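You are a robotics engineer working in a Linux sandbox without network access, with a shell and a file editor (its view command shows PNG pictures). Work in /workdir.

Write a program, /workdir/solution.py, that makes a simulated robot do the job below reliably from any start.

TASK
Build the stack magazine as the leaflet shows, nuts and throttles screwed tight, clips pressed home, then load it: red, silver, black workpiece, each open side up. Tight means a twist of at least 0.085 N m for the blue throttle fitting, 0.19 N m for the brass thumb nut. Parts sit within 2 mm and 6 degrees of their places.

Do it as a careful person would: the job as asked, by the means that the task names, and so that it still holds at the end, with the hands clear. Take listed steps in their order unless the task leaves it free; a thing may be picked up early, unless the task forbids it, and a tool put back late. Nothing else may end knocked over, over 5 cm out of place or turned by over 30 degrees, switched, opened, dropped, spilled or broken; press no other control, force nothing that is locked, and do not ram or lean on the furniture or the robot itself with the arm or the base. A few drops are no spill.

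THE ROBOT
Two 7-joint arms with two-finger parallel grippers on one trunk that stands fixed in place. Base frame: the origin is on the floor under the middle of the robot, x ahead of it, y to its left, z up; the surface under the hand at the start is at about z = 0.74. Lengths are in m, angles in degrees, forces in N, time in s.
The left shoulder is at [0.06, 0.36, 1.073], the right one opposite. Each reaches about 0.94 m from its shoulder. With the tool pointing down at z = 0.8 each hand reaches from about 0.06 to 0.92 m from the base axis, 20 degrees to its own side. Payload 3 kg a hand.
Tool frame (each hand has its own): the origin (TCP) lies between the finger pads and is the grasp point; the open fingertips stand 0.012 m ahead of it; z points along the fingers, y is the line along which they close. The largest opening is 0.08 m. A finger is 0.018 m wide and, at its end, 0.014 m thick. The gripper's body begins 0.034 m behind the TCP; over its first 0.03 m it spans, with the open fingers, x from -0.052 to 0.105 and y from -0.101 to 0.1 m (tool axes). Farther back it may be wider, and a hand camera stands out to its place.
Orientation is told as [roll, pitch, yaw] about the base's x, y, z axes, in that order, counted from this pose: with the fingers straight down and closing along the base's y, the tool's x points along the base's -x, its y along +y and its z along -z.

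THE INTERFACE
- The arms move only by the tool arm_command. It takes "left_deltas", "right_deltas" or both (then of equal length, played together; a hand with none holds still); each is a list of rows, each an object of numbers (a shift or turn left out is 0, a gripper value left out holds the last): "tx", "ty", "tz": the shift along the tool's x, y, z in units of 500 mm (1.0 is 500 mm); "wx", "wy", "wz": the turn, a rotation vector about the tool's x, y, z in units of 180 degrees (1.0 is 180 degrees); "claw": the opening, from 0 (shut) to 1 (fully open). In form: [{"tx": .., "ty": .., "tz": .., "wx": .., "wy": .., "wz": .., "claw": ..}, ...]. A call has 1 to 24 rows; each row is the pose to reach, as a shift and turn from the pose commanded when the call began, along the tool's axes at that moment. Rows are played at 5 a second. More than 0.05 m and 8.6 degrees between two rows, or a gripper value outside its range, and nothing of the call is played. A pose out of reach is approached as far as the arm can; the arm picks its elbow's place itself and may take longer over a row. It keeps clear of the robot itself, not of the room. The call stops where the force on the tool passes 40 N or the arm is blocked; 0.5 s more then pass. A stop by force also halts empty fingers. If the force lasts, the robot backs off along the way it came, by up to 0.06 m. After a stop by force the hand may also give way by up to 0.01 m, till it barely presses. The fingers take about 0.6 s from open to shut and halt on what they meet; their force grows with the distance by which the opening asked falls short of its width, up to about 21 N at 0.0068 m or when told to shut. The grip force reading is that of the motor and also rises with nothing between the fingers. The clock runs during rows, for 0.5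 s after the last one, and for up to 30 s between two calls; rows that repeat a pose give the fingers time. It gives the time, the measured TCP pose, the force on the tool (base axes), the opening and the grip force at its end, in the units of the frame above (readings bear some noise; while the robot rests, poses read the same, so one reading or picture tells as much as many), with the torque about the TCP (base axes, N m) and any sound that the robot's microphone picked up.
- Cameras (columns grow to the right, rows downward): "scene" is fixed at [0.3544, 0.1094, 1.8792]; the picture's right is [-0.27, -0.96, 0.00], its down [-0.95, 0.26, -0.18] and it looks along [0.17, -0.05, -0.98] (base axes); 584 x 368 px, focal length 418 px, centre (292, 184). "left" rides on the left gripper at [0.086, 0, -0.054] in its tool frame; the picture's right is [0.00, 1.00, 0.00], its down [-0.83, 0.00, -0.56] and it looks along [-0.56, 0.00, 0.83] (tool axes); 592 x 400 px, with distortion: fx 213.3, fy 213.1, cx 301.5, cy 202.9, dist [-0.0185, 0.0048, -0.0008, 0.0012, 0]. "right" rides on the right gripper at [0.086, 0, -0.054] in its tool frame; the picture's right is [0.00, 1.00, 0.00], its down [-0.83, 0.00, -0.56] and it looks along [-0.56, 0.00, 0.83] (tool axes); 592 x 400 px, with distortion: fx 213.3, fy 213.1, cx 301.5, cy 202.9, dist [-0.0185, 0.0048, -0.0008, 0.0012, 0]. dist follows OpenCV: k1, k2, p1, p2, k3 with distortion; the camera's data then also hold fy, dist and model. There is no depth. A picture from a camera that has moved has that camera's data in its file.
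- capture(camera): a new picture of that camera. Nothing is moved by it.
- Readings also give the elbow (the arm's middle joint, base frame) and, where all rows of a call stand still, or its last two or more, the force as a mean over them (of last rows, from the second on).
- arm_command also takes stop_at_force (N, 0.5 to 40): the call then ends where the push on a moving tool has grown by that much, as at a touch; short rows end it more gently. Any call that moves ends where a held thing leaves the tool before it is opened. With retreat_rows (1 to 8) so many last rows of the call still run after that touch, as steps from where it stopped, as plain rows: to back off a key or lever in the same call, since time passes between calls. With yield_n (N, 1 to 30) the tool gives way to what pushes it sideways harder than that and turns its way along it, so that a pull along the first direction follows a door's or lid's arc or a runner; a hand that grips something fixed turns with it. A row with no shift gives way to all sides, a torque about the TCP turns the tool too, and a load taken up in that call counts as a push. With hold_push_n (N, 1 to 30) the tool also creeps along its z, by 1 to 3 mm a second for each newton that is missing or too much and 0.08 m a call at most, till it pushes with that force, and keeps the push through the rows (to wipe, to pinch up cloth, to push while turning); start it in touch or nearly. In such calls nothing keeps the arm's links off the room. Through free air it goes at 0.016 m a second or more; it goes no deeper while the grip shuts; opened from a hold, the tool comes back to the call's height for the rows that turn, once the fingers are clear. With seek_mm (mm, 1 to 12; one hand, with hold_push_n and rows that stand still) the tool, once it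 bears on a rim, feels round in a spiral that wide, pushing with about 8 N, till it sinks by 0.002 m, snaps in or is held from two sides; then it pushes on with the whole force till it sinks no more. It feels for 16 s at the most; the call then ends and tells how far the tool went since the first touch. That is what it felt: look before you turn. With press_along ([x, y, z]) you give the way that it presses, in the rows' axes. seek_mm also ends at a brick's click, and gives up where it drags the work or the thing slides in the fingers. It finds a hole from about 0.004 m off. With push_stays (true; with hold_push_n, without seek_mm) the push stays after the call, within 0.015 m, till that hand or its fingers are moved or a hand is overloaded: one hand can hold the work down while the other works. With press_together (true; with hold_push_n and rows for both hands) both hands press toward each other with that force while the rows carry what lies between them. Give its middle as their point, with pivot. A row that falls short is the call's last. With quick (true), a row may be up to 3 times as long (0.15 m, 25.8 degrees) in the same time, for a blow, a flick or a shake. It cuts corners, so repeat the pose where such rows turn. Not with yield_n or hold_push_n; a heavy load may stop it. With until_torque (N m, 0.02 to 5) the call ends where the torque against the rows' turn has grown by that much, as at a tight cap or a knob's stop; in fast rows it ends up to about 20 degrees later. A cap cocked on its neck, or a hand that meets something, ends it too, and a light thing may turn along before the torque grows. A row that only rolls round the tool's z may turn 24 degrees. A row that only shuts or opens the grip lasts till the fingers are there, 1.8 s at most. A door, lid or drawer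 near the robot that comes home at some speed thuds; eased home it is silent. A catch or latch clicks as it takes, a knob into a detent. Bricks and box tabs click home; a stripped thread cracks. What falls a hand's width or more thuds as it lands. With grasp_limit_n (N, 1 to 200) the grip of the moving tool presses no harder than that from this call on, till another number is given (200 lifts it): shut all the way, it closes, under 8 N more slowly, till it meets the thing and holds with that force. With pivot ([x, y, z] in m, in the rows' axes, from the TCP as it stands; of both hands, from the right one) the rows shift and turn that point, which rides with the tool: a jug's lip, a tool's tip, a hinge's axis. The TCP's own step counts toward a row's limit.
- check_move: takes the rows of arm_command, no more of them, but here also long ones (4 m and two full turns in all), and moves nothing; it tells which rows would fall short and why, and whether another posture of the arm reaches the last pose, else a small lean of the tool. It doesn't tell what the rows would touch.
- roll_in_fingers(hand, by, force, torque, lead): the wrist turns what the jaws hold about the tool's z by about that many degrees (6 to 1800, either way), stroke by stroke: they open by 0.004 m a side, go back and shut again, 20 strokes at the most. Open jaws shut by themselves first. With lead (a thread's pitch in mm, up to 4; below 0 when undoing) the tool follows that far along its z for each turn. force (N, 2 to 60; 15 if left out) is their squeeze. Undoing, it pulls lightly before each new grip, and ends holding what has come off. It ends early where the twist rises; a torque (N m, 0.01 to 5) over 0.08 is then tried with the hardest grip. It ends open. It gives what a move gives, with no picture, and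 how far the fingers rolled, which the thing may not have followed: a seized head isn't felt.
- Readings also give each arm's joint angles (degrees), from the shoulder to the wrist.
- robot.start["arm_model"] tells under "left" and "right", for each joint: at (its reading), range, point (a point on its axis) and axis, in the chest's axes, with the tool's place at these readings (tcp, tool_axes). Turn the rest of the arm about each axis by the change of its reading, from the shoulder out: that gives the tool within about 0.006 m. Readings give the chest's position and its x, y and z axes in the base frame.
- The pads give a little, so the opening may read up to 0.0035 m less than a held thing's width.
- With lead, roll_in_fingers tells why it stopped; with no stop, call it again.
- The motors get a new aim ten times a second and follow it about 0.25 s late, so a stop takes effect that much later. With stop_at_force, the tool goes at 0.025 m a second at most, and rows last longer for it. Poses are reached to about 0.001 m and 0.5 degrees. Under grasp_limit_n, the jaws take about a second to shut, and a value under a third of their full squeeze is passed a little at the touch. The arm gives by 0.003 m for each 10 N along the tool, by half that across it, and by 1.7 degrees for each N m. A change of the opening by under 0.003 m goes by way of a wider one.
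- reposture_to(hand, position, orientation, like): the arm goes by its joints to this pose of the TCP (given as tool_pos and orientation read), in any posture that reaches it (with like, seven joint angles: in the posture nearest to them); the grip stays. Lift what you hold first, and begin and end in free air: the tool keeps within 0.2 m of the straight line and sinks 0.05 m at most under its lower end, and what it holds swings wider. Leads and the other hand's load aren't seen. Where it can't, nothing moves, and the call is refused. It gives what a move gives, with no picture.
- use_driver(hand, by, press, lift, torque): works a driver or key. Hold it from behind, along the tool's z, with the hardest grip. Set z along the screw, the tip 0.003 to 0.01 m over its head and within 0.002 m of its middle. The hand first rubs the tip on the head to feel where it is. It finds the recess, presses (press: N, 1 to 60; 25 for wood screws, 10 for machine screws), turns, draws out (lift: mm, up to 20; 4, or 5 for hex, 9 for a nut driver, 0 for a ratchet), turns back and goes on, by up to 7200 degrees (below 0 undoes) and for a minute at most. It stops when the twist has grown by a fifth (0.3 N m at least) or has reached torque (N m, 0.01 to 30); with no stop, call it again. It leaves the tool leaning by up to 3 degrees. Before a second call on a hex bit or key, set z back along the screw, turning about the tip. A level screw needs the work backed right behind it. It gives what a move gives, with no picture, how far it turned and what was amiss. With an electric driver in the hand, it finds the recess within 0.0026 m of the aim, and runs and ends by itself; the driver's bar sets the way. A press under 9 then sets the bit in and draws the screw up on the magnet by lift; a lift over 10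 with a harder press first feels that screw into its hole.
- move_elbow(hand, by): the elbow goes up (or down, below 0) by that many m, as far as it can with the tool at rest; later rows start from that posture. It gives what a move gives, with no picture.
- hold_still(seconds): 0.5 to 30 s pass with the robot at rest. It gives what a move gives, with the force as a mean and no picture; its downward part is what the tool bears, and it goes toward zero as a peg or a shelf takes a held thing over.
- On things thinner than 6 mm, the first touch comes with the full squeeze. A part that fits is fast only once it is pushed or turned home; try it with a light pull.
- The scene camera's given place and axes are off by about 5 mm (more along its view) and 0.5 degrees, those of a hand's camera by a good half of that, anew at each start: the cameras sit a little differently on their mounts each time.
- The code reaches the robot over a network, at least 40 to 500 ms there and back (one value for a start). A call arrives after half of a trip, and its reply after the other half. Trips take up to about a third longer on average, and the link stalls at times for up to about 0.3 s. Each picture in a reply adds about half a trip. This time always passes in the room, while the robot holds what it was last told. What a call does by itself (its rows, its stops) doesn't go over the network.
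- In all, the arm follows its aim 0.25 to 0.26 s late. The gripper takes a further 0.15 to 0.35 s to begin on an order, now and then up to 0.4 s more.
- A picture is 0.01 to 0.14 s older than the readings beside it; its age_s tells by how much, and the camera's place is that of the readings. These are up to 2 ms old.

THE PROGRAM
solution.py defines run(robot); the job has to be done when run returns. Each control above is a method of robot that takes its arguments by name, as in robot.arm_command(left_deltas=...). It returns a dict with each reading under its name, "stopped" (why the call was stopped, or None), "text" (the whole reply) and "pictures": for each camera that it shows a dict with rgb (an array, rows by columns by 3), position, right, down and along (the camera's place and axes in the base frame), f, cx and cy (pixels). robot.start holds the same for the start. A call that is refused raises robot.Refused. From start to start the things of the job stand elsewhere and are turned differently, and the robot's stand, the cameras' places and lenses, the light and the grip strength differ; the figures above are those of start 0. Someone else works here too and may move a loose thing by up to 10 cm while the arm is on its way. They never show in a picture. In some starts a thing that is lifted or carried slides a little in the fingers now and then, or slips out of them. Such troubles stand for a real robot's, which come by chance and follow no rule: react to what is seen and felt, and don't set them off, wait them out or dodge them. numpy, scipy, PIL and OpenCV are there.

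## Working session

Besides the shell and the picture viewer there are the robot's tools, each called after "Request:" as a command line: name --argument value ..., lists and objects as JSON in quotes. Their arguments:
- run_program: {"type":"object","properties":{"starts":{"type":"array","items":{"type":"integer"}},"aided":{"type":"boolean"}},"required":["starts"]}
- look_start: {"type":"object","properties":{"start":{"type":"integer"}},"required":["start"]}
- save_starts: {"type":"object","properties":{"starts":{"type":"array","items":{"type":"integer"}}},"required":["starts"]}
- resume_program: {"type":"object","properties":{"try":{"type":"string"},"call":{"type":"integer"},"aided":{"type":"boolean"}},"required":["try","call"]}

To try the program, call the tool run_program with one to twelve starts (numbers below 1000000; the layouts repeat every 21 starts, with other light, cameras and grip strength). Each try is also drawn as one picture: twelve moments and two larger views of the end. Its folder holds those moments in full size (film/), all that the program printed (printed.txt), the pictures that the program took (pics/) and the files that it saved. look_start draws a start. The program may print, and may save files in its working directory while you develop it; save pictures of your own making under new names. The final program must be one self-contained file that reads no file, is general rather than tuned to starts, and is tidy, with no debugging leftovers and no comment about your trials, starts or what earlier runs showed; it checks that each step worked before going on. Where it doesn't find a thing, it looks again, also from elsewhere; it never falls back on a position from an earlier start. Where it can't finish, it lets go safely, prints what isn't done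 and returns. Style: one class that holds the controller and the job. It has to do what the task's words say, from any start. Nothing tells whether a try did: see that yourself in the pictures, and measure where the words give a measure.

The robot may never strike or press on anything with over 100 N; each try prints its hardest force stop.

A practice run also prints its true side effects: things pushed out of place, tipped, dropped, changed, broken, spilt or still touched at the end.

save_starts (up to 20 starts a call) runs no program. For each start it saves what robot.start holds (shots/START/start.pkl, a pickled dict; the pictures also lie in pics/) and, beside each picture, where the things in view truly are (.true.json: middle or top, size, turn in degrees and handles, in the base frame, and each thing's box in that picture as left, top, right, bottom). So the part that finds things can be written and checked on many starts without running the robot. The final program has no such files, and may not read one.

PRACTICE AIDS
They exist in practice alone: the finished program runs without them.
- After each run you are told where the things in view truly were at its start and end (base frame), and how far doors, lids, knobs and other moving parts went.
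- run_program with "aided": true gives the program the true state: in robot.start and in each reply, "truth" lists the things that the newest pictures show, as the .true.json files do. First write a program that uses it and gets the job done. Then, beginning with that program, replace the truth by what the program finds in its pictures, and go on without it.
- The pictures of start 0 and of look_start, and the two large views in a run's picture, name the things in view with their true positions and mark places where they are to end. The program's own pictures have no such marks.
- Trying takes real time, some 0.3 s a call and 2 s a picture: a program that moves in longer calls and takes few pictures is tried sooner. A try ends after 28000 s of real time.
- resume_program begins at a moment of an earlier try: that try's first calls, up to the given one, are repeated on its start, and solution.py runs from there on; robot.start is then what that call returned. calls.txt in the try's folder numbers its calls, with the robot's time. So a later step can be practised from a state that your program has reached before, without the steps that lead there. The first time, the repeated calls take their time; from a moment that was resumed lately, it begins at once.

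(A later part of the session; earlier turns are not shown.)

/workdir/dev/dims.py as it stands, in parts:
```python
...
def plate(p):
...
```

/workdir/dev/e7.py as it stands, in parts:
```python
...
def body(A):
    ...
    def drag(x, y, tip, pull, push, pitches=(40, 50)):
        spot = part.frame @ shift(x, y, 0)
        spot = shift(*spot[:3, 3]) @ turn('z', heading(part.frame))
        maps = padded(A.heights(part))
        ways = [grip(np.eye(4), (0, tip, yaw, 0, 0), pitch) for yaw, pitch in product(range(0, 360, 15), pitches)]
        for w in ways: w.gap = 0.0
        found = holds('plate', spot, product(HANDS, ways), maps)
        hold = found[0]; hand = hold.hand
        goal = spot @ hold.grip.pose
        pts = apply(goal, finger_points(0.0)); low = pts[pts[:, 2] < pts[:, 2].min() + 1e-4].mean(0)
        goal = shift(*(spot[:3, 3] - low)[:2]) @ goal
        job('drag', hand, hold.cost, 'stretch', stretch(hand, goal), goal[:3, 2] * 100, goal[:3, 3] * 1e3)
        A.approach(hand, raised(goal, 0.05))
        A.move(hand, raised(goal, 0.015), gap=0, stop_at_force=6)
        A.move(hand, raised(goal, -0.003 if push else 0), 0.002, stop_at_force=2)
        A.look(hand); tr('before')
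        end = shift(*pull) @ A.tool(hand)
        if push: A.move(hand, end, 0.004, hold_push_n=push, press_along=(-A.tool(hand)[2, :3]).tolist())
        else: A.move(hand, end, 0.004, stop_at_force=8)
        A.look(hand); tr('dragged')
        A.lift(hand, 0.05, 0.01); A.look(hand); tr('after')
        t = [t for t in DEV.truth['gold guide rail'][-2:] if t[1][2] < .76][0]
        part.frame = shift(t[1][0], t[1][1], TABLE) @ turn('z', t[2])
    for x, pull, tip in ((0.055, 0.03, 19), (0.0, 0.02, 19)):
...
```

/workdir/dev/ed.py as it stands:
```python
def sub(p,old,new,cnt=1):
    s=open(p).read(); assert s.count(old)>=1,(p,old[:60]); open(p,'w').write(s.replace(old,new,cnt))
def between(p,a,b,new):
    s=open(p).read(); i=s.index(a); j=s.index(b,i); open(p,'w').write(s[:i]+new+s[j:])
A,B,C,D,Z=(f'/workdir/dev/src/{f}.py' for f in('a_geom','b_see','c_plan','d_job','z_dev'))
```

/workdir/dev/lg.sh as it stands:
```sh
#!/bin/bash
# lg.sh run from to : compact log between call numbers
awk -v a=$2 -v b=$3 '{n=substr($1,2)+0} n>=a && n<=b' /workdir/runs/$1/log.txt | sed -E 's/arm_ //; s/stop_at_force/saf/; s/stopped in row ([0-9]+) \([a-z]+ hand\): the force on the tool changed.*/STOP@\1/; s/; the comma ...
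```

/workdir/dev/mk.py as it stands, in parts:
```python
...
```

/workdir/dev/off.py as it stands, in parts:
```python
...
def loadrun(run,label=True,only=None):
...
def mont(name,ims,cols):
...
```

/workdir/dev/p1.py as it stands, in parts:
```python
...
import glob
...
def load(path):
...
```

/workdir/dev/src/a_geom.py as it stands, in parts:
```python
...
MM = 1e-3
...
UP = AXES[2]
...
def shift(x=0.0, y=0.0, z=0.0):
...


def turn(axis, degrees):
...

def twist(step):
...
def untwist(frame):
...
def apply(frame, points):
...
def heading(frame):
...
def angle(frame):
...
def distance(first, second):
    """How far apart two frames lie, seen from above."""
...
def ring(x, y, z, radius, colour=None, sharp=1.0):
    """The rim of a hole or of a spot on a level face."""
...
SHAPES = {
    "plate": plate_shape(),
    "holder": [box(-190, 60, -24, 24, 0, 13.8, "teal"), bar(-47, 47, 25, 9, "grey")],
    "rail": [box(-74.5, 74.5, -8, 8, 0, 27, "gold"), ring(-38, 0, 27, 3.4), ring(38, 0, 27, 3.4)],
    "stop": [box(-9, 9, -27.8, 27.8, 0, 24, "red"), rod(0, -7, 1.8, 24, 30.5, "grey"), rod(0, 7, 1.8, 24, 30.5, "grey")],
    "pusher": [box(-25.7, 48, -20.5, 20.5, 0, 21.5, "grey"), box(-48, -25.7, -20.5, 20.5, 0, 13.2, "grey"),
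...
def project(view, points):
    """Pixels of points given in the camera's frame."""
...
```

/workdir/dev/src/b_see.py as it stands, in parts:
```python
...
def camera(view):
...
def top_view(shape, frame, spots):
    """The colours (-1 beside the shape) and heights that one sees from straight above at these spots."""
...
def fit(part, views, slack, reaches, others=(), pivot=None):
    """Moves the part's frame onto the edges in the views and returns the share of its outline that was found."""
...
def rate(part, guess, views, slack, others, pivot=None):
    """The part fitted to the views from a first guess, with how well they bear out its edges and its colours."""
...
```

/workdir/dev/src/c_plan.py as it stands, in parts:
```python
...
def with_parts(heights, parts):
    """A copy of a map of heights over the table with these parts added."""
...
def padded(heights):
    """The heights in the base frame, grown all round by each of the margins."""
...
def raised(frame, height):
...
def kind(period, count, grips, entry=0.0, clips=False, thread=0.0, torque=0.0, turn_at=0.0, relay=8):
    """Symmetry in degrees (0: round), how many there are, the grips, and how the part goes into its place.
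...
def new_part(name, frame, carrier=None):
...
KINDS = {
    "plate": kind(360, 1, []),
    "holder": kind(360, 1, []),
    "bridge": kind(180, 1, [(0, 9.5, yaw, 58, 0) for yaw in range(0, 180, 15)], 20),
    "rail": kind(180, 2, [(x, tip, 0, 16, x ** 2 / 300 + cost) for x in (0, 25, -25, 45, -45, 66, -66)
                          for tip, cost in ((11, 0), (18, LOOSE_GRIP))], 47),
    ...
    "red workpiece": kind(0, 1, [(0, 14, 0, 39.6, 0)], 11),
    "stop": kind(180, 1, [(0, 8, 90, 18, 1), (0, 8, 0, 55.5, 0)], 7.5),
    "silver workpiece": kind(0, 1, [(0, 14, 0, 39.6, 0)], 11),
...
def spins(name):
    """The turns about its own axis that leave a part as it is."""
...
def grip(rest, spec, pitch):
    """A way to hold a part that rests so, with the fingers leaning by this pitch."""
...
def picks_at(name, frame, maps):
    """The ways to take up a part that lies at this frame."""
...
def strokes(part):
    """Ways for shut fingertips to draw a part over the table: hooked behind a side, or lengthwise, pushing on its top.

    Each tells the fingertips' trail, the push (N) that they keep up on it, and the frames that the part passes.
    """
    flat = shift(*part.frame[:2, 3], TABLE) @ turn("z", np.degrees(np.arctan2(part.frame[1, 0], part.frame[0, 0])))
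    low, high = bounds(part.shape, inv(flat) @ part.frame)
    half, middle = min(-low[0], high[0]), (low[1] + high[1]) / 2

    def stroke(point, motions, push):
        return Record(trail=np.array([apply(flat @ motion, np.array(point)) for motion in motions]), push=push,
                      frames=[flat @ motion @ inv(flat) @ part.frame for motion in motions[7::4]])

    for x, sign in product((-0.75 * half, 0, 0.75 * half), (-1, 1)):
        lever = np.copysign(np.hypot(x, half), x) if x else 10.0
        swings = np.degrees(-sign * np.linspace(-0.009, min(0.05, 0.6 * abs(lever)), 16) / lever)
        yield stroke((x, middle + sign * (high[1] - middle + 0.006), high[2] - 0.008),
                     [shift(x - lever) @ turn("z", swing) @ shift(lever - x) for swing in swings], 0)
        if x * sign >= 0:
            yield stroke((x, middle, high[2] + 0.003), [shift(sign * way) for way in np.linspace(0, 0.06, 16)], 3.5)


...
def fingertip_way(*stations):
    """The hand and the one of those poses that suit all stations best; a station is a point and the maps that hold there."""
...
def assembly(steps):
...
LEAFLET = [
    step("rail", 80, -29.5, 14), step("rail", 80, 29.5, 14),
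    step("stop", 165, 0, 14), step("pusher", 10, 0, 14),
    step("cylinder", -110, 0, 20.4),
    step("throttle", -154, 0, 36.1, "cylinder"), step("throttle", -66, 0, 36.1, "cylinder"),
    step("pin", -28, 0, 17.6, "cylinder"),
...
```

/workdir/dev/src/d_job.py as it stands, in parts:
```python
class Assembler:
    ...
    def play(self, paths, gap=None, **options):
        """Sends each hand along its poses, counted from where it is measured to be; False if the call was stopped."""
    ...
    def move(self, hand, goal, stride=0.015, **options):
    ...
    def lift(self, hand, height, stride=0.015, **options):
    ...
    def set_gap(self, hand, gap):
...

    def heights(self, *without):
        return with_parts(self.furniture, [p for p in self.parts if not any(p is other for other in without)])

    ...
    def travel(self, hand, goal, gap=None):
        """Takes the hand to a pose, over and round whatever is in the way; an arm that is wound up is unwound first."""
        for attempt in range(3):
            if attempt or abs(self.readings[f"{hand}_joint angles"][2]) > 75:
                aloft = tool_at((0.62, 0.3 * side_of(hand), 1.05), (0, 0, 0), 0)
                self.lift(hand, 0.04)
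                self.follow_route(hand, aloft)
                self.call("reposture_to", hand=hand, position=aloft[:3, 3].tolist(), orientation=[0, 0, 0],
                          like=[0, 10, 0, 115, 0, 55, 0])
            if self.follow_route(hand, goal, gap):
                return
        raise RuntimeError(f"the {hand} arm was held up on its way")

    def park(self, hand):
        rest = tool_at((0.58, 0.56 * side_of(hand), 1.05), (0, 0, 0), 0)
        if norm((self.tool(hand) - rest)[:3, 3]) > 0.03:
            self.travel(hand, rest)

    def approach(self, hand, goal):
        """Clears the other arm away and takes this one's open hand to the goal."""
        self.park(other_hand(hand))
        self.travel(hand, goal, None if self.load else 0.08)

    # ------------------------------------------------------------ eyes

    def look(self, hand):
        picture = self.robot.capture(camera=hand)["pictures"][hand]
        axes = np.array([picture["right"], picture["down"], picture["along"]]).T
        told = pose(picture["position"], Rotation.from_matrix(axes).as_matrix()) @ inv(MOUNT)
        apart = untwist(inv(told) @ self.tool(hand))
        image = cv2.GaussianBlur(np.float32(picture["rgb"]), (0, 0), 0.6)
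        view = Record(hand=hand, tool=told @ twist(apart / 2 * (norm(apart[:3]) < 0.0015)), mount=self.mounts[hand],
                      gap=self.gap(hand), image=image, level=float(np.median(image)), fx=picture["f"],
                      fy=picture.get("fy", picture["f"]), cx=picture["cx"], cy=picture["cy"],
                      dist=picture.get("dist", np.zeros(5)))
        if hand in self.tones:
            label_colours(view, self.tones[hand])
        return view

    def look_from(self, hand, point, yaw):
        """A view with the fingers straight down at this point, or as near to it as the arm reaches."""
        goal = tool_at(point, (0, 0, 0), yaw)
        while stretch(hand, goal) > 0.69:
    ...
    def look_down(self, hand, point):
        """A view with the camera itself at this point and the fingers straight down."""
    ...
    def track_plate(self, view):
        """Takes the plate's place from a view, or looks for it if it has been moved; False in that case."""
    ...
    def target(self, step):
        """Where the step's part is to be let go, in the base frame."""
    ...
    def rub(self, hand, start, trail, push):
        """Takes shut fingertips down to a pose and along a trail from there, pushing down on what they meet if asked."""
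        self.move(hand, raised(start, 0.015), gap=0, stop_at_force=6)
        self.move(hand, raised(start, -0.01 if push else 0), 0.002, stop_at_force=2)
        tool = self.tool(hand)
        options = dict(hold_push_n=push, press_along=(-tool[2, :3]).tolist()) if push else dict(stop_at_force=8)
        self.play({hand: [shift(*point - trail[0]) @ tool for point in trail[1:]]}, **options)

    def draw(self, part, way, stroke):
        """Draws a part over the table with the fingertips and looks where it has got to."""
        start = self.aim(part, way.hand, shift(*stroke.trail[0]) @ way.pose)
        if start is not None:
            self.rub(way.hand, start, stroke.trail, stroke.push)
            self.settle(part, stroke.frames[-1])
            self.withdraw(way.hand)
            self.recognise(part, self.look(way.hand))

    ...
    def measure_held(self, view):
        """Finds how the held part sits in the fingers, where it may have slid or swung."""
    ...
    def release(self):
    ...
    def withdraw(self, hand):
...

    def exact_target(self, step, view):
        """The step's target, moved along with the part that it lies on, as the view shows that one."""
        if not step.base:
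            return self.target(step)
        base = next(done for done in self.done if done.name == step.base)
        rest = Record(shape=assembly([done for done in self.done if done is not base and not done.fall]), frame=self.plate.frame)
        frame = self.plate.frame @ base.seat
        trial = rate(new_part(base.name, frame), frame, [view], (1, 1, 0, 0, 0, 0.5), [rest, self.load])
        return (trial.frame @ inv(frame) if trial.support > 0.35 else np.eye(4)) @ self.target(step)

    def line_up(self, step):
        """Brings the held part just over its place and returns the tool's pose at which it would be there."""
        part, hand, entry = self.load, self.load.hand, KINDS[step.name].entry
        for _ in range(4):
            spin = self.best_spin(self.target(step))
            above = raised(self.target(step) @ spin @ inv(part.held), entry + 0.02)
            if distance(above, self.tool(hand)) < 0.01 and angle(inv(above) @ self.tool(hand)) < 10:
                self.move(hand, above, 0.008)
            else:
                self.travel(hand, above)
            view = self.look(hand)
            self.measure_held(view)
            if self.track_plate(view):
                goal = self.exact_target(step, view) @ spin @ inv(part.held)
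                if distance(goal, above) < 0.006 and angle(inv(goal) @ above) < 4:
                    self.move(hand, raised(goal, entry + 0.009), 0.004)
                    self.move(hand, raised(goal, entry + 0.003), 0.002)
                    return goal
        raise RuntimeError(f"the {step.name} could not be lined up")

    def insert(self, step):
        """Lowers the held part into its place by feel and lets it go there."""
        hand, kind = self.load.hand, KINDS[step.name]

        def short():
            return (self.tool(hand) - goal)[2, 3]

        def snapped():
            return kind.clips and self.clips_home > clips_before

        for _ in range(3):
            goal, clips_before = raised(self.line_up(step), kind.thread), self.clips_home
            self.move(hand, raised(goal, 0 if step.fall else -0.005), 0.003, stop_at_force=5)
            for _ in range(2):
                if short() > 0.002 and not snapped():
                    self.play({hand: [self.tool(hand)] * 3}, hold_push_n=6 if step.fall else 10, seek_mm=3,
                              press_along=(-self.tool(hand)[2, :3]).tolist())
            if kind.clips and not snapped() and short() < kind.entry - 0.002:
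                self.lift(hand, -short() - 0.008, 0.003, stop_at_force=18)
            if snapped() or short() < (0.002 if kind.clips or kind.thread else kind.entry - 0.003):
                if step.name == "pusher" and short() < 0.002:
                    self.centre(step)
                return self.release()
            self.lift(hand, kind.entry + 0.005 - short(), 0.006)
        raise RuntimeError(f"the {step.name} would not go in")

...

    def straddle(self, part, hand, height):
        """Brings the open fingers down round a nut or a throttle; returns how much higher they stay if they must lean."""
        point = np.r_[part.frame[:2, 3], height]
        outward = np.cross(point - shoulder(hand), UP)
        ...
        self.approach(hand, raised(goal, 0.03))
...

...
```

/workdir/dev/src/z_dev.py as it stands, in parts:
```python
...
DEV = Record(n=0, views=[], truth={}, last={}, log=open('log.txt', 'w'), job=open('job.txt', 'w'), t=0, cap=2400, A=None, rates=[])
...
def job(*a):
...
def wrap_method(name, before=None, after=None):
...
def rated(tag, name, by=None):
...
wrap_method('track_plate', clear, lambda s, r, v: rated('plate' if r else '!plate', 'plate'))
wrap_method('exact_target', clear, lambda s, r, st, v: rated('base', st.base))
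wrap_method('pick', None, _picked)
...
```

```bash
cd /workdir/dev; export OMP_NUM_THREADS=1 OPENBLAS_NUM_THREADS=1; cat > /tmp/e.py <<'E'
import sys; sys.path.insert(0,'/workdir/dev')
from ed import *
sub(C,'np.linspace(0, 0.06, 16)], 3.5)','np.linspace(0, 0.075, 16)], 3.5)')
sub(C,'(0, 8, 0, 55.5, 0)], 7.5),','(0, 8, 0, 55.5, 0)], 27),')
sub(D,'''    def heights(self, *without):''','''    def press(self, hand, force, trail=np.zeros((3, 3)), **options):
        """Lets the hand creep straight down until it pushes with this force, and keep that up through a trail of shifts."""
        tool = self.tool(hand)
        self.play({hand: [shift(*way) @ tool for way in trail]}, hold_push_n=force, press_along=(-tool[2, :3]).tolist(), **options)

    def heights(self, *without):''')
between(D,'''        tool = self.tool(hand)
        options = dict(hold_push_n=push''','    def draw(self','''        if push:
            self.press(hand, push, trail[1:] - trail[0])
        else:
            self.play({hand: [shift(*way) @ self.tool(hand) for way in trail[1:] - trail[0]]}, stop_at_force=8)

''')
between(D,'    def exact_target(self','    def line_up(self','''    def real_seat(self, step, view, slack, nudges=(np.eye(4),)):
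        """Where the view shows the part of a step that is done."""
        rest = Record(shape=assembly([done for done in self.done if done is not step and not done.fall]), frame=self.plate.frame)
        seat, others = self.plate.frame @ step.seat, [rest, self.load] if self.load else [rest]
        trials = [rate(new_part(step.name, seat), seat @ nudge, [view], slack, others) for nudge in nudges]
        best = max(trials, key=lambda trial: trial.merit + 0.03 * (trial is trials[0]))
        return best.frame if best.support > 0.35 else seat

    def exact_target(self, step, view):
        """The step's target, moved along with the part that it lies on; by half if it is to fall through onto the plate."""
        if not step.base:
            return self.target(step)
        base = next(done for done in self.done if done.name == step.base)
        seat = self.plate.frame @ base.seat
        offset = untwist(inv(seat) @ self.real_seat(base, view, (1, 1, 0, 0, 0, 0.5)))
        return seat @ twist(offset / 2 if step.fall else offset) @ inv(seat) @ self.target(step)

''')
sub(D,'''                    self.move(hand, raised(goal, entry + 0.009), 0.004)
                    self.move(hand, raised(goal, entry + 0.003), 0.002)
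''','''                    self.move(hand, raised(goal, entry + 0.009), 0.004, stop_at_force=8)
                    self.move(hand, raised(goal, entry + 0.003), 0.002, stop_at_force=8)
''')
between(D,'''        for _ in range(3):
            goal, clips_before = raised(self.line_up''','    def straddle(self','''        for attempt in range(3):
            goal, clips_before = raised(self.line_up(step), kind.thread), self.clips_home
            self.move(hand, raised(goal, 0 if step.fall else -0.005), 0.003, stop_at_force=5)
            levers = step.name == "throttle" and not attempt
            for feeling in [{}] + [{"seek_mm": 3}] * (0 if levers else 2):
                if short() > 0.002 and not snapped():
                    self.press(hand, 6 if step.fall or kind.thread else 10, **feeling)
            if kind.clips and not snapped() and short() < kind.entry - 0.002:
                self.lift(hand, -short() - 0.008, 0.003, stop_at_force=18)
            leeway = 0.002 if kind.clips or kind.thread else 0.003 + 0.0025 * attempt
            if snapped() or (short() < leeway and distance(self.tool(hand), goal) < 0.004):
                if step.fall or step.name == "pusher":
                    self.centre(step)
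                return self.release()
            self.lift(hand, kind.entry + 0.005 - short(), 0.004, stop_at_force=15)
        raise RuntimeError(f"the {step.name} would not go in")

    def centre(self, step):
        """Shifts a held part that has play in its place to the middle of it."""
        part, hand = self.load, self.load.hand
        if not step.fall:
            self.lift(hand, 0.004, 0.003)
        view = self.look(hand)
        self.measure_held(view)
        self.track_plate(view)
        spin = min(spins(part.name), key=lambda spin: angle(inv(part.frame) @ self.target(step) @ spin))
        goal = shift(*(self.exact_target(step, view) - part.frame)[:2, 3]) @ self.tool(hand)
        goal[:3, :3] = (self.target(step) @ spin @ inv(part.held))[:3, :3] if not step.fall else goal[:3, :3]
        for _ in range(4):
            if distance(self.tool(hand), goal) > 0.0005:
                self.move(hand, goal, 0.003, stop_at_force=3)
        if not step.fall:
            self.lift(hand, -0.008, 0.002, stop_at_force=4)

    def secure_clips(self):
        """If a clip has popped, draws each clipped part to its seat and presses it, until one has snapped home again."""
        clipped = [step for step in self.done if KINDS[step.name].clips]
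        for step in clipped[:1] + clipped:
            if self.clips_home >= len(clipped):
                break
            top = UP * (top_view(SHAPES[step.name], np.eye(4), np.zeros((1, 1, 2)))[1].item() + 0.004)
            point = apply(self.plate.frame @ step.seat, top)
            way = fingertip_way((point, padded(self.heights())))
            if way:
                self.approach(way.hand, raised(shift(*point) @ way.pose, 0.05))
                view = self.look(way.hand)
                self.track_plate(view)
                real = self.real_seat(step, view, (4, 1, 2, 1, 1, 1), [shift(x * MM) for x in (0, -4, 4, -8, 8)])
                trail = np.linspace(apply(real, top), apply(self.plate.frame @ step.seat, top), 5)
                self.rub(way.hand, shift(*trail[0]) @ way.pose, trail, 4)
                self.press(way.hand, 12)
                self.withdraw(way.hand)
        self.clips_home = len(clipped)

''')
between(D,'''        spin = min(spins(part.name), key=lambda spin: angle(inv(part.frame) @ self.target(step)''','''        for _ in range(4):
            if distance(self.tool(hand), goal) > 0.0005''','''        error = self.exact_target(step, view) @ inv(part.frame)
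        squared = turn("z", heading(error) if KINDS[part.name].period else 0) @ shift(*-part.frame[:2, 3])
        goal = shift(*apply(error, part.frame[:3, 3])[:2]) @ squared @ self.tool(hand)
''')
sub(Z,'''wrap_method('exact_target', clear, lambda s, r, st, v: rated('base', st.base))''','''wrap_method('real_seat', clear, lambda s, r, st, *a: rated('base', st.name))''')
E
python /tmp/e.py; python mk.py; grep -n '==\|inspect\|end' ../runs/021_start45/job.txt | tail -12; ls ../runs/021_start45/ck* | tail -20 | xargs -n1 basename | tr '\n' ' '; tail -5 ../runs/021_start45/calls.txt | cut -c1-150; grep -n 'def centre' -A22 src/d_job.py
```

```text
166:[365] == 13 nut t=1184
175:[382]   inspect nut s0.86 c0.85 #3 d [ 0.8 -0.1  1.3  0.   0.3  0. ]
182:[396]   inspect nut s0.84 c0.81  d [ 0.2 -0.1  0.2  0.1 -0.1  0. ]
183:[396] == 14 tube t=1427
192:[412]   inspect tube s0.69 c0.56  d [ 1.  -0.2  0.  -0.3 -0.7 -0. ]
193:[412] == 15 red workpiece t=1457
202:[429]   inspect red workpiece s0.37 c1.00 #3 d [ 0.2 -1.2 12.6  0.6  0.2  0. ]
203:[429] == 16 silver workpiece t=1494
212:[446]   inspect silver workpiece s0.27 c1.00 #3 d [ 0.1 -0.4  7.5  0.2  0.   0. ]
213:[446] == 17 black workpiece t=1530
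222:[463]   inspect black workpiece s0.31 c0.71 #2 d [ 0.3 -0.   4.3  0.   0.1 -0. ]
223:[465] end 18 sim 1573.7 real 2175
ck_114.pkz ck_151.pkz ck_170.pkz ck_204.pkz ck_234.pkz ck_251.pkz ck_283.pkz ck_301.pkz ck_317.pkz ck_334.pkz ck_365.pkz ck_396.pkz ck_412.pkz ck_429.pkz ck_446.pkz ck_45.pkz ck_64.pkz ck_96.pkz 461 1561.3 s arm_command
462 1565.0 s arm_command
463 1565.4 s capture
464 1571.8 s arm_command
465 1573.7 s arm_command
632:    def centre(self, step):
633-        """Shifts a held part that has play in its place to the middle of it."""
634-        part, hand = self.load, self.load.hand
635-        if not step.fall:
636-            self.lift(hand, 0.004, 0.003)
637-        view = self.look(hand)
638-        self.measure_held(view)
639-        self.track_plate(view)
640-        error = self.exact_target(step, view) @ inv(part.frame)
641-        squared = turn("z", heading(error) if KINDS[part.name].period else 0) @ shift(*-part.frame[:2, 3])
642-        goal = shift(*apply(error, part.frame[:3, 3])[:2]) @ squared @ self.tool(hand)
643-        for _ in range(4):
644-            if distance(self.tool(hand), goal) > 0.0005:
645-                self.move(hand, goal, 0.003, stop_at_force=3)
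646-        if not step.fall:
647-            self.lift(hand, -0.008, 0.002, stop_at_force=4)
648-
649-    def secure_clips(self):
650-        """If a clip has popped, draws each clipped part to its seat and presses it, until one has snapped home again."""
651-        clipped = [step for step in self.done if KINDS[step.name].clips]
652-        for step in clipped[:1] + clipped:
653-            if self.clips_home >= len(clipped):
654-                break
```

```bash
cd /workdir/dev; export OMP_NUM_THREADS=1 OPENBLAS_NUM_THREADS=1; cat > e9.py <<'E'
def tr(tag):
    job(tag, [(k[:6], v[-1]) for k, v in DEV.truth.items() if 'workpiece' in k or 'tube' in k])
def body(A):
    A.parts = [p for p in A.parts if p.name != 'black workpiece']; A.done = list(LEAFLET); DEV.cap = 9999
    hand = 'right'
    top = apply(A.plate.frame, np.array([.08, 0, .1198]))
    def peek(tag):
        A.look_down(hand, top + .04 * UP); tr(tag)
        return DEV.truth[[k for k in DEV.truth if 'black' in k and 'workpiece' in k][0]][-1][1][2] < .825
    peek('start')
    def poke(force, wiggle):
        way = fingertip_way((top + .005 * UP, padded(A.heights())))
        h = way.hand; start = shift(*top) @ way.pose
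        A.approach(h, raised(start, .03))
        A.move(h, raised(start, .005), gap=0, stop_at_force=6)
        A.move(h, raised(start, -.02), .002, stop_at_force=3)
        job('touch', h, (A.tool(h) - start)[:3, 3] * 1e3)
        a = np.linspace(0, 4 * np.pi, 24)
        A.move(h, raised(start, -.022), .002, stop_at_force=force)
        job('pressed', (A.tool(h) - start)[:3, 3] * 1e3)
        if wiggle:
            A.press(h, 5, .003 * np.c_[np.sin(a), np.cos(a) - 1, 0 * a] + [0, .003, 0])
            job('wiggled', (A.tool(h) - start)[:3, 3] * 1e3)
        A.withdraw(h)
    def twist_tube(by):
        f = A.plate.frame @ LEAFLET[14].seat
        hold = picks_at('tube', f, padded(with_parts(A.furniture, [Record(shape=assembly(LEAFLET[:14]), frame=A.plate.frame)])))[0]
        h = hold.hand; goal = f @ hold.spin @ hold.grip.pose
        A.approach(h, raised(goal, .05)); A.move(h, goal, .005, gap=.062, stop_at_force=6); A.set_gap(h, 0)
        t = A.tool(h)
        for d in (by, -by, 0):
            A.move(h, shift(*f[:3, 3]) @ turn('z', d) @ shift(*-f[:3, 3]) @ t, stop_at_force=12)
        A.set_gap(h, .062); A.withdraw(h)
    for name, f in (('twist', lambda: twist_tube(25)), ('press15', lambda: poke(15, 0)), ('wiggle', lambda: poke(8, 1)), ('press30', lambda: poke(30, 0))):
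        f()
        if peek(name): break
    poke(5, 0)
E
python mk.py e9.py ../runs/021_start45/ck_446.pkz; (python c9.py drop 0 40 > o1 2>&1 &)
```

```text
(no output)
```

Request:
resume_program --try "021_start45" --call 463 --aided true

```text
start 45: the program ran to its end; ended at 1667 s after 44 calls; force stops 0; side effects: none; picture: runs/025_start45/film.png
truly, at the start (base frame, m): feeder base plate middle [0.788, -0.019, 0.771], turned -83.0 degrees; gold guide rail middle [0.671, 0.371, 0.753], turned -2.0 degrees; gold guide rail middle [0.89, 0.321, 0.753], turned -2.0 degrees; white pusher middle [0.631, 0.245, 0.751], turned -72.0 degrees; orange link pin middle [0.681, -0.019, 0.756], turned 48.0 degrees; red end stop middle [0.669, 0.137, 0.756], turned -139.0 degrees; blue tube bridge middle [0.778, -0.316, 0.75], turned 11.0 degrees; clear magazine tube middle [0.657, -0.243, 0.775], turned -51.0 degrees; red workpiece middle [0.933, -0.393, 0.752], turned 115.0 degrees; silver workpiece middle [0.655, -0.359, 0.752], turned 72.0 degrees; black workpiece middle [0.573, -0.299, 0.752], turned -56.0 degrees; push cylinder middle [0.526, 0.094, 0.751], turned -83.0 degrees; blue throttle fitting middle [0.682, 0.041, 0.757], turned 132.0 degrees; blue throttle fitting middle [0.688, 0.08, 0.757], turned -83.0 degrees; black reed switch middle [0.595, -0.067, 0.772], turned -90.0 degrees; black reed switch middle [0.595, -0.113, 0.772], turned -90.0 degrees
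truly, at the end (base frame, m): feeder base plate middle [0.766, -0.021, 0.771], turned -88.0 degrees; gold guide rail middle [0.74, -0.102, 0.767], turned -88.0 degrees; gold guide rail middle [0.799, -0.1, 0.767], turned -88.0 degrees; white pusher middle [0.767, -0.031, 0.765], turned -87.0 degrees; orange link pin middle [0.764, 0.007, 0.774], turned 19.0 degrees; red end stop middle [0.772, -0.186, 0.77], turned 92.0 degrees; blue tube bridge middle [0.77, -0.102, 0.791], turned 92.0 degrees; clear magazine tube middle [0.767, -0.102, 0.825], turned -51.0 degrees; red workpiece middle [0.77, -0.102, 0.789], turned 72.0 degrees; silver workpiece middle [0.768, -0.102, 0.814], turned 92.0 degrees; black workpiece middle [0.766, -0.102, 0.84], turned -44.0 degrees; push cylinder middle [0.763, 0.071, 0.771], turned -88.0 degrees; blue throttle fitting middle [0.761, 0.133, 0.793], turned 153.0 degrees; blue throttle fitting middle [0.764, 0.045, 0.793], turned -136.0 degrees; black reed switch middle [0.763, 0.069, 0.779], turned -90.0 degrees; black reed switch middle [0.762, 0.109, 0.779], turned -89.0 degrees
```

```bash
cd /workdir/dev; cat ../runs/025_start45/job.txt | cut -c1-330; cat o1; ./lg.sh 025_start45 447 500 170 | head -50
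```

```text
[448] start [('blue t', (448, [0.77, -0.102, 0.791], 92.0, 0)), ('clear ', (448, [0.768, -0.101, 0.825], -51.0, 2)), ('red wo', (448, [0.77, -0.102, 0.789], 73.0, 13)), ('silver', (448, [0.768, -0.102, 0.815], 92.0, 11)), ('black ', (448, [0.768, -0.101, 0.84], -42.0, 10))]
[459] twist [('blue t', (459, [0.77, -0.102, 0.791], 92.0, 0)), ('clear ', (459, [0.768, -0.102, 0.824], -50.0, 1)), ('red wo', (459, [0.77, -0.102, 0.789], 73.0, 13)), ('silver', (459, [0.769, -0.102, 0.815], 92.0, 10)), ('black ', (459, [0.768, -0.101, 0.84], -43.0, 10))]
[462] touch right [ 1.9  1.6 -3.9]
[463] pressed [ 2.1  1.3 -4.2]
[467] press15 [('blue t', (467, [0.77, -0.102, 0.791], 92.0, 0)), ('clear ', (467, [0.768, -0.102, 0.825], -51.0, 3)), ('red wo', (467, [0.77, -0.102, 0.789], 73.0, 13)), ('silver', (467, [0.768, -0.102, 0.815], 92.0, 12)), ('black ', (467, [0.767, -0.102, 0.84], -44.0, 11))]
[470] touch right [ 1.1  0.9 -3.6]
[471] pressed [ 1.1  1.2 -3.9]
[472] wiggled [ 0.4  3.9 -4. ]
[476] wiggle [('blue t', (476, [0.77, -0.102, 0.791], 92.0, 0)), ('clear ', (476, [0.767, -0.101, 0.826], -51.0, 4)), ('red wo', (476, [0.77, -0.102, 0.789], 72.0, 13)), ('silver', (476, [0.768, -0.102, 0.814], 92.0, 13)), ('black ', (476, [0.766, -0.101, 0.839], -44.0, 13))]
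[479] touch right [-0.3  0.5 -3.8]
[480] pressed [ 3.5  0.5 -5. ]
[484] press30 [('blue t', (484, [0.77, -0.102, 0.791], 92.0, 0)), ('clear ', (484, [0.767, -0.102, 0.825], -51.0, 3)), ('red wo', (484, [0.77, -0.102, 0.789], 72.0, 13)), ('silver', (484, [0.768, -0.102, 0.814], 92.0, 12)), ('black ', (484, [0.766, -0.102, 0.84], -44.0, 12))]
[487] touch right [-0.   0.5 -3.7]
[488] pressed [ 0.1  0.8 -3.8]
[490] end 18 sim 1667.2 real 118
0 L 17 bridge rest 0 [ 850. -394.  740.] r10(4) 0s
1 L 9 reed rest 3 [670.  54. 776.] l0(48)>3 l34(21)>1 r34(25)> l0(2) 2s
2 L 16 cylinder rest 0 [637. 163. 740.] l0(2) 0s
3 L 16 rail rest 0 [887. 199. 740.] l20x-25(21)> r0(2) 1s
4 L 14 silver workpiece rest 2 [ 575. -311.  765.] r34(22)>1 r34(21)> r0(8) 4s
5 L 13 tube rest 0 [ 543. -209.  740.] r0(0) 0s
6 L 8 reed rest 2 [675.  59. 765.] r10(49)>2 l34(21)> l0(3) 2s
7 L 18 bridge rest 0 [ 908. -384.  740.] r30(12) 0s
8 L 14 throttle rest 0 [552. 327. 740.] l0(3) 0s
9 L 8 red workpiece rest 2 [ 643. -306.  765.] r34(22)>1 l0(44)>1 r34(21)> r0(8) 10s
10 L 15 black workpiece rest 0 [ 621. -247.  740.] r0(8) 0s
11 L 2 stop rest 3 [552.  99. 770.] r34(26)>1 r26(24)> r0(5) 1s
12 L 12 cylinder rest 5 [629. 425. 762.] l34(22)>3 l56x22(24)> l0(7) 1s
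13 L 17 red workpiece rest 2 [ 632. -276.  765.] r34(22)>1 r34(26)> r0(8) 4s
14 L 3 tube rest 1 [ 689. -169.  765.] r37(12) 0s
15 L 18 nut rest 2 [590. -59. 761.] l34(21)>1 l26(13) 3s
16 L 10 reed rest 3 [470. -67. 763.] l0(46)>3 r34(22)>1 r34(22)> r0(2) 3s
17 L 14 red workpiece rest 0 [ 544. -253.  740.] r0(9) 0s
18 L 17 pin rest 0 [522. -92. 740.] l10(10) 0s
19 L 11 pin rest 1 [ 395. -129.  747.] r10(79)>1 r34(56)> r0(8) 6s
20 L 17 throttle rest 0 [872. 157. 740.] l20(9) 0s
21 L 6 tube rest 0 [ 655. -152.  740.] r0(0) 0s
22 L 15 throttle rest 1 [443.  81. 748.] r26(17) 0s
23 L 0 nut rest 1 [ 448. -139.  752.] r15(17) 0s
24 L 7 throttle rest 2 [439.  86. 775.] l0(70)>2 l34(43)>1 r15(12) 10s
25 L 10 stop rest 3 [566. 247. 770.] l34(23)>1 r0(44)>1 r34(22)> l0(6) 2s
26 L 17 sensor rest 3 [632. 217. 751.] l34(23)> r10(4) 1s
27 L 0 nut rest 0 [ 479. -139.  740.] l0(2) 1s
28 L 13 red workpiece rest 0 [655. -86. 740.] r0(9) 1s
29 L 18 rail rest 0 [714. -39. 753.] r0(6) 0s
30 L 2 cylinder rest 4 [511. 229. 751.] l34(23)>3 l56x22(21)> r0(5) 1s
31 L 10 silver workpiece rest 1 [463. -34. 760.] l0(44)>1 r34(21)> l0(8) 6s
32 L 17 stop rest 3 [507.   3. 770.] l34(21)>1 l26(23)> tuber0(17)> r0(5) 16s
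33 L 17 pin rest 1 [682. -21. 747.] r26(55)> l10(10) 2s
34 L 1 rail rest 0 [570.  45. 740.] r10(5) 0s
35 L 2 throttle rest 2 [509. 174. 775.] l34(43)>1 l34(12) 2s
36 L 7 pusher rest 2 [441. 197. 760.] r15(26)>3 l56(22)> l0(19)> r0(8) 2s
37 L 3 nut rest 1 [550. -22. 752.] r26(13) 0s
38 L 4 sensor rest 1 [717.  77. 761.] l0(48)>1 r34(22)> r10(6) 2s
39 L 19 reed rest 0 [637. -70. 740.] STROKEl0p3.5(29)> l30(23)> l0(2) 21s
[447] 1568s r 6 gap: 80.0 at [725.9 -26.7 847.3] [0.1 0.1 120.2] F [0.1,-0.8,-0.6] M [-0.01,0.01,-0.03] gap 80.0 0.1 | q [16,52,15,75,-14,56,-87]
[448] ## start [(blue t,(448,[0.77,-0.102,0.791],92.0,0)),(clear ,(448,[0.768,-0.101,0.825],-51.0,2)),(red wo,(448,[0.77,-0.102,0.789],73.0,13)),(silver,(448,[0.768,-0.10
[449] 1573s r 13 gap: 80.0 at [769.9 -101.1 895.5] [0.1 0. 61.8] F [0.3,0.0,0.6] M [-0.03,0.0,0.03] gap 80.0 0.0 | q [17,49,5,70,-4,61,-40]
[450] 1576s r 10 saf: 6,gap: 62.0 at [770.3 -102.2 845.9] [0.1 0. 61.8] F [0.3,0.5,-0.3] M [-0.03,-0.03,0.01] gap 62.0 0.0 | q [17,53,5,70,-4,56,-40]
[451] 1577s r 1 gap: 0.0 at [770.1 -102.1 846. ] [0.1 0. 61.8] F [-1.0,-0.5,0.1] M [0.0,-0.03,0.0] gap 49.2 26.8 | q 
[452] 1579s r 5 saf: 12 at [770.2 -101.7 846.4] [0.2 0. 87.1] F [-1.1,1.1,-0.2] M [0.04,0.04,0.0] gap 49.2 27.2 | q 
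[453] 1582s r 9 saf: 12 at [769.7 -102.2 846.9] [-0.2 -0.2 36.7] F [-0.8,0.3,0.6] M [0.06,-0.01,-0.02] gap 49.2 27.6 | q [20,53,1,71,-1,56,-16]
[454] 1584s r 5 saf: 12 at [769.7 -102.3 846.1] [0.2 -0.3 61.8] F [-0.1,0.4,1.1] M [0.03,0.0,0.03] gap 49.2 27.2 | q 
[455] 1585s r 1 gap: 62.0 at [769.7 -102.2 846.1] [0.2 -0.2 61.7] F [0.3,0.0,0.6] M [-0.03,0.02,0.01] gap 62.3 0.1 | q 
[456] 1587s r 4 at [770.4 -101.4 876. ] [0.2 -0.2 61.7] F [-0.3,-0.5,0.1] M [0.02,0.0,0.03] gap 62.3 0.1 | q 
[457] 1588s r 3 gap: 80.0 at [770.4 -103.3 904.8] [0.2 -0.2 61.7] F [-0.3,0.7,-0.6] M [-0.02,-0.01,-0.01] gap 80.2 0.1 | q 
[458] 1592s r 13 gap: 80.0 at [727.5 -25.5 847.9] [0.1 0.2 120. ] F [-0.4,0.0,0.0] M [0.0,-0.01,0.02] gap 80.2 0.1 | q [16,52,16,74,-15,56,-86]
[459] ## twist [(blue t,(459,[0.77,-0.102,0.791],92.0,0)),(clear ,(459,[0.768,-0.102,0.824],-50.0,1)),(red wo,(459,[0.77,-0.102,0.789],73.0,13)),(silver,(459,[0.769,-0.10
[460] 1597s r 13 gap: 80.0 at [768.1 -102.7 900.7] [-0.1 -0.1 60. ] F [-0.3,-1.4,1.0] M [0.01,0.0,-0.01] gap 80.2 0.1 | q [16,48,6,71,-5,61,-38]
[461] 1599s r 2 saf: 6,gap: 0.0 at [770. -101.3 876.9] [0.3 0.1 60.1] F [-0.1,0.3,-0.4] M [0.02,0.01,-0.01] gap 0.3 19.7 | q 
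[462] 1601s r 13 saf: 3 at [771.6 -99.7 867.9] [0.3 0.1 60.1] F [-0.4,0.8,0.8] M [-0.01,-0.03,-0.04] gap 0.3 19.9 STOP@7
[462] ## touch right [1.9 1.6 -3.9]
[463] 1604s r 10 saf: 15 at [771.8 -100. 867.6] [-0.3 -0.6 60. ] F [-0.8,-0.8,2.1] M [0.02,-0.04,0.02] gap 0.3 19.3 STOP@9
[463] ## pressed [2.1 1.3 -4.2]
[464] 1606s r 4 at [770.1 -99.2 896.4] [-0.1 0.1 60. ] F [0.5,0.3,0.9] M [0.02,0.01,0.0] gap 0.3 19.3 | q 
[465] 1607s r 3 gap: 80.0 at [770.6 -99.2 927.1] [-0.1 0.1 60. ] F [0.4,-0.3,0.2] M [0.01,-0.01,-0.02] gap 79.9 0.0 | q 
[466] 1611s r 13 gap: 80.0 at [728. -28.4 845.6] [-0.1 0.2 119.7] F [-0.5,0.3,0.6] M [0.04,0.01,0.0] gap 79.9 0.1 | q [15,52,16,74,-16,56,-86]
[467] ## press15 [(blue t,(467,[0.77,-0.102,0.791],92.0,0)),(clear ,(467,[0.768,-0.102,0.825],-51.0,3)),(red wo,(467,[0.77,-0.102,0.789],73.0,13)),(silver,(467,[0.768,-0.
[468] 1616s r 14 gap: 80.0 at [769.2 -101.1 902.2] [0.3 -0.3 60.2] F [0.5,-0.5,-0.2] M [-0.02,-0.01,-0.01] gap 79.9 0.1 | q [16,48,7,71,-5,61,-38]
[469] 1618s r 2 saf: 6,gap: 0.0 at [769.3 -101.7 877. ] [0.1 0.1 60.2] F [-0.6,-0.8,-0.2] M [0.02,-0.02,0.05] gap 0.0 21.1 | q 
[470] 1620s r 13 saf: 3 at [770.8 -100.4 868.2] [0. 0.1 60.2] F [0.7,0.5,0.8] M [-0.03,-0.01,0.03] gap 0.0 21.1 STOP@7
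[470] ## touch right [1.1 0.9 -3.6]
[471] 1622s r 10 saf: 8 at [770.8 -100.1 867.9] [-0.3 -0.1 59.7] F [-0.8,-0.1,1.7] M [-0.01,-0.01,0.01] gap 0.0 21.0 STOP@5
[471] ## pressed [1.1 1.2 -3.9]
[472] 1628s r 24 hold_push_n: 5 at [770.1 -97.4 867.8] [-0.4 -0.2 59.7] F [-1.4,-0.6,6.5] M [-0.07,-0.05,0.0] gap 0.0 20.8 | q [16,51,6,70,-6,58,-37]
[472] ## wiggled [0.4 3.9 -4. ]
[473] 1629s r 4 at [770.6 -97.4 894.6] [-0.2 -0.1 59.7] F [0.6,-0.2,0.5] M [0.03,0.0,-0.02] gap 0.0 20.6 | q 
[474] 1631s r 3 gap: 80.0 at [771.5 -96.8 925.6] [-0.2 -0.1 59.7] F [0.0,-0.6,0.0] M [-0.01,-0.01,-0.07] gap 80.1 0.0 | q 
[475] 1634s r 13 gap: 80.0 at [725.8 -27.7 845.8] [0.3 0. 120.1] F [-0.1,-0.1,-0.3] M [0.0,0.02,-0.02] gap 80.1 0.2 | q [14,52,17,74,-16,56,-86]
[476] ## wiggle [(blue t,(476,[0.77,-0.102,0.791],92.0,0)),(clear ,(476,[0.767,-0.101,0.826],-51.0,4)),(red wo,(476,[0.77,-0.102,0.789],72.0,13)),(silver,(476,[0.768,-0.1
[477] 1639s r 14 gap: 80.0 at [769.6 -100.6 901.3] [-0.3 -0.2 60.2] F [-0.1,-0.2,0.8] M [-0.01,0.03,0.0] gap 80.1 0.2 | q [16,48,7,71,-6,61,-37]
[478] 1641s r 2 saf: 6,gap: 0.0 at [768.7 -101.4 876.1] [0. 0. 59.8] F [0.5,-0.2,0.7] M [-0.02,0.0,-0.02] gap 0.0 20.1 | q 
[479] 1644s r 13 saf: 3 at [769.4 -100.8 868. ] [0. 0. 59.9] F [-0.3,-0.4,1.1] M [0.0,-0.01,0.01] gap 0.0 20.4 STOP@8
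[479] ## touch right [-0.3 0.5 -3.8]
[480] 1646s r 10 saf: 30 at [773.2 -100.8 866.8] [-1.3 -0.7 59.8] F [-1.0,-2.5,27.4] M [-0.1,-0.28,-0.04] gap 0.0 20.1 | q [16,51,6,71,-6,57,-37]
[480] ## pressed [3.5 0.5 -5. ]
[481] 1648s r 4 at [770.8 -102.5 878.2] [0. 0.1 59.8] F [-0.3,-0.7,-0.6] M [0.04,0.01,0.0] gap 0.0 19.7 | q 
[482] 1650s r 3 gap: 80.0 at [770.7 -102. 907.8] [0. 0. 59.9] F [0.3,0.3,0.1] M [0.04,-0.01,0.02] gap 79.7 0.1 | q 
[483] 1653s r 13 gap: 80.0 at [726.4 -26.7 847.4] [0. 0.1 120.2] F [-0.2,0.5,-0.2] M [0.01,0.0,0.0] gap 79.7 0.1 | q [14,52,17,74,-17,56,-86]
[484] ## press30 [(blue t,(484,[0.77,-0.102,0.791],92.0,0)),(clear ,(484,[0.767,-0.102,0.825],-51.0,3)),(red wo,(484,[0.77,-0.102,0.789],72.0,13)),(silver,(484,[0.768,-0.
[485] 1658s r 14 gap: 80.0 at [769.6 -101.7 901.6] [0.3 0.1 59.9] F [-0.3,0.3,-0.1] M [0.01,0.0,0.04] gap 79.7 0.0 | q [15,49,7,70,-6,62,-37]
[486] 1660s r 2 saf: 6,gap: 0.0 at [769.5 -102.5 877.5] [0.2 0. 60. ] F [0.1,-0.2,-0.2] M [-0.03,-0.02,-0.01] gap 0.1 20.9 | q 
[487] 1662s r 13 saf: 3 at [769.7 -100.8 868.1] [-0.2 -0.2 60. ] F [0.0,0.4,0.6] M [-0.01,-0.03,-0.04] gap 0.1 21.0 STOP@8
[487] ## touch right [-0. 0.5 -3.7]
[488] 1664s r 10 saf: 5 at [769.8 -100.5 868. ] [-0.3 -0.3 60. ] F [0.0,0.0,1.5] M [0.0,-0.02,-0.03] gap 0.1 21.4 STOP@4
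```

```bash
cd /workdir/dev; export OMP_NUM_THREADS=1 OPENBLAS_NUM_THREADS=1; cat > t8.py <<'E'
from off import *
import re
ims=[]
D,V=loadrun('025_start45',only=[448]); ims.append(draw(V[0],[],2,(200,0,400,200)))
for s in (47,54):
    run=f'021_start{s}'; J=open(f'../runs/{run}/job.txt').read()
    for n,name in re.findall(r'\[(\d+)\]\s+see (\w+ workpiece)',J)[:3]:
        D,V=loadrun(run,only=[int(n)]); v=V[0]; F=[F for nm,F in v.parts if nm==name][0]
        p=project(v,apply(inv(camera(v))@F,np.array([0,0,.02]))).astype(int); x0,y0=np.clip(p-50,0,[490,300])
        if s==47: ims.append(draw(v,[],4,(x0,y0,x0+100,y0+100)))
mont('m',ims,4)
E
python t8.py
```

```text
(no output)
```

View /workdir/v/m.png

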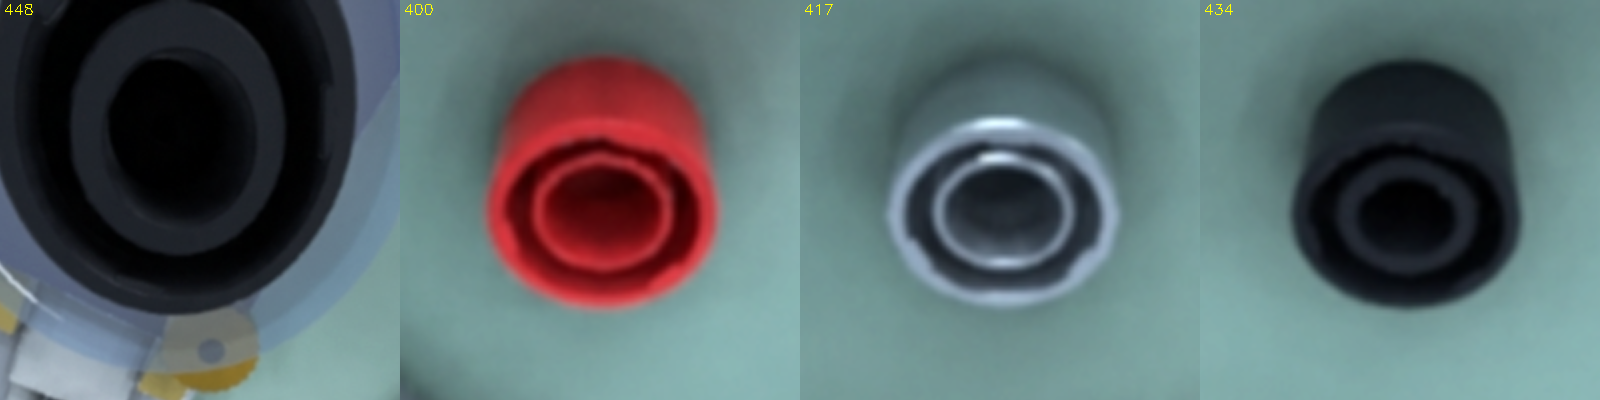

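```bash
cd /workdir/dev; export OMP_NUM_THREADS=1 OPENBLAS_NUM_THREADS=1; cat > t3.py <<'E'
from off import *
import re
sh=[ring(0,0,25,16.9),ring(0,0,25,12)]
for run in ('021_start45','021_start47','021_start50','021_start54','021_start58','020_start29','020_start36','020_start40'):
    J=open(f'../runs/{run}/job.txt').read()
    for n,name in re.findall(r'\[(\d+)\]\s+inspect (\w+ workpiece)',J):
        D,V=loadrun(run,only=[int(n)]); v=V[0]
        plate=[F for nm,F in v.parts if nm=='plate'][0]; st=[q for q in LEAFLET if q.name==name][0]
        out=[]
        for rise in (0,.012,.024):
            best=0
            for dx,dy in ((0,0),(2,0),(-2,0),(0,2),(0,-2)):
                r=Record(name=name,shape=sh,frame=raised(plate@st.seat@shift(dx*MM,dy*MM),rise)); s=fit(r,[v],(1.5,1.5,1.5,2,2,0),(3,2.5,2.5,2.5))
                if s>best: best,z=s,(r.frame-plate@st.seat)[2,3]*1e3
            out.append(f'{z:.0f}:{best:.2f}')
        print(run[-2:],name[:3],' '.join(out),end=' | ')
    print()
E
python t3.py
```

```text
45 red 0:0.44 12:0.48 23:0.44 | 45 sil -1:0.41 11:0.45 23:0.67 | 45 bla -0:0.40 12:0.32 23:0.61 | 
47 red 0:0.58 12:0.45 24:0.44 | 47 sil 0:0.79 12:0.42 23:0.36 | 47 bla 1:0.76 12:0.40 23:0.37 | 
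50 red 0:0.41 12:0.40 24:0.42 | 50 sil -0:0.74 12:0.34 23:0.31 | 50 bla -0:0.75 12:0.39 22:0.39 | 
54 red 0:0.38 12:0.42 24:0.41 | 54 sil 0:0.76 11:0.51 25:0.36 | 54 bla 1:0.72 12:0.39 23:0.38 | 
58 red -0:0.53 13:0.45 25:0.42 | 58 sil 0:0.81 11:0.52 24:0.36 | 58 bla 0:0.72 12:0.39 22:0.40 | 
29 red -1:0.53 12:0.43 24:0.45 | 29 sil -0:0.65 12:0.38 23:0.29 | 29 bla 1:0.33 12:0.39 24:0.23 | 
36 red -0:0.44 12:0.44 25:0.46 | 36 sil -1:0.70 11:0.41 24:0.28 | 36 bla -1:0.33 12:0.37 24:0.21 | 
40 red -0:0.38 12:0.40 24:0.38 | 40 sil -0:0.70 11:0.38 24:0.25 | 40 bla 0:0.62 12:0.30 24:0.21 | 
```

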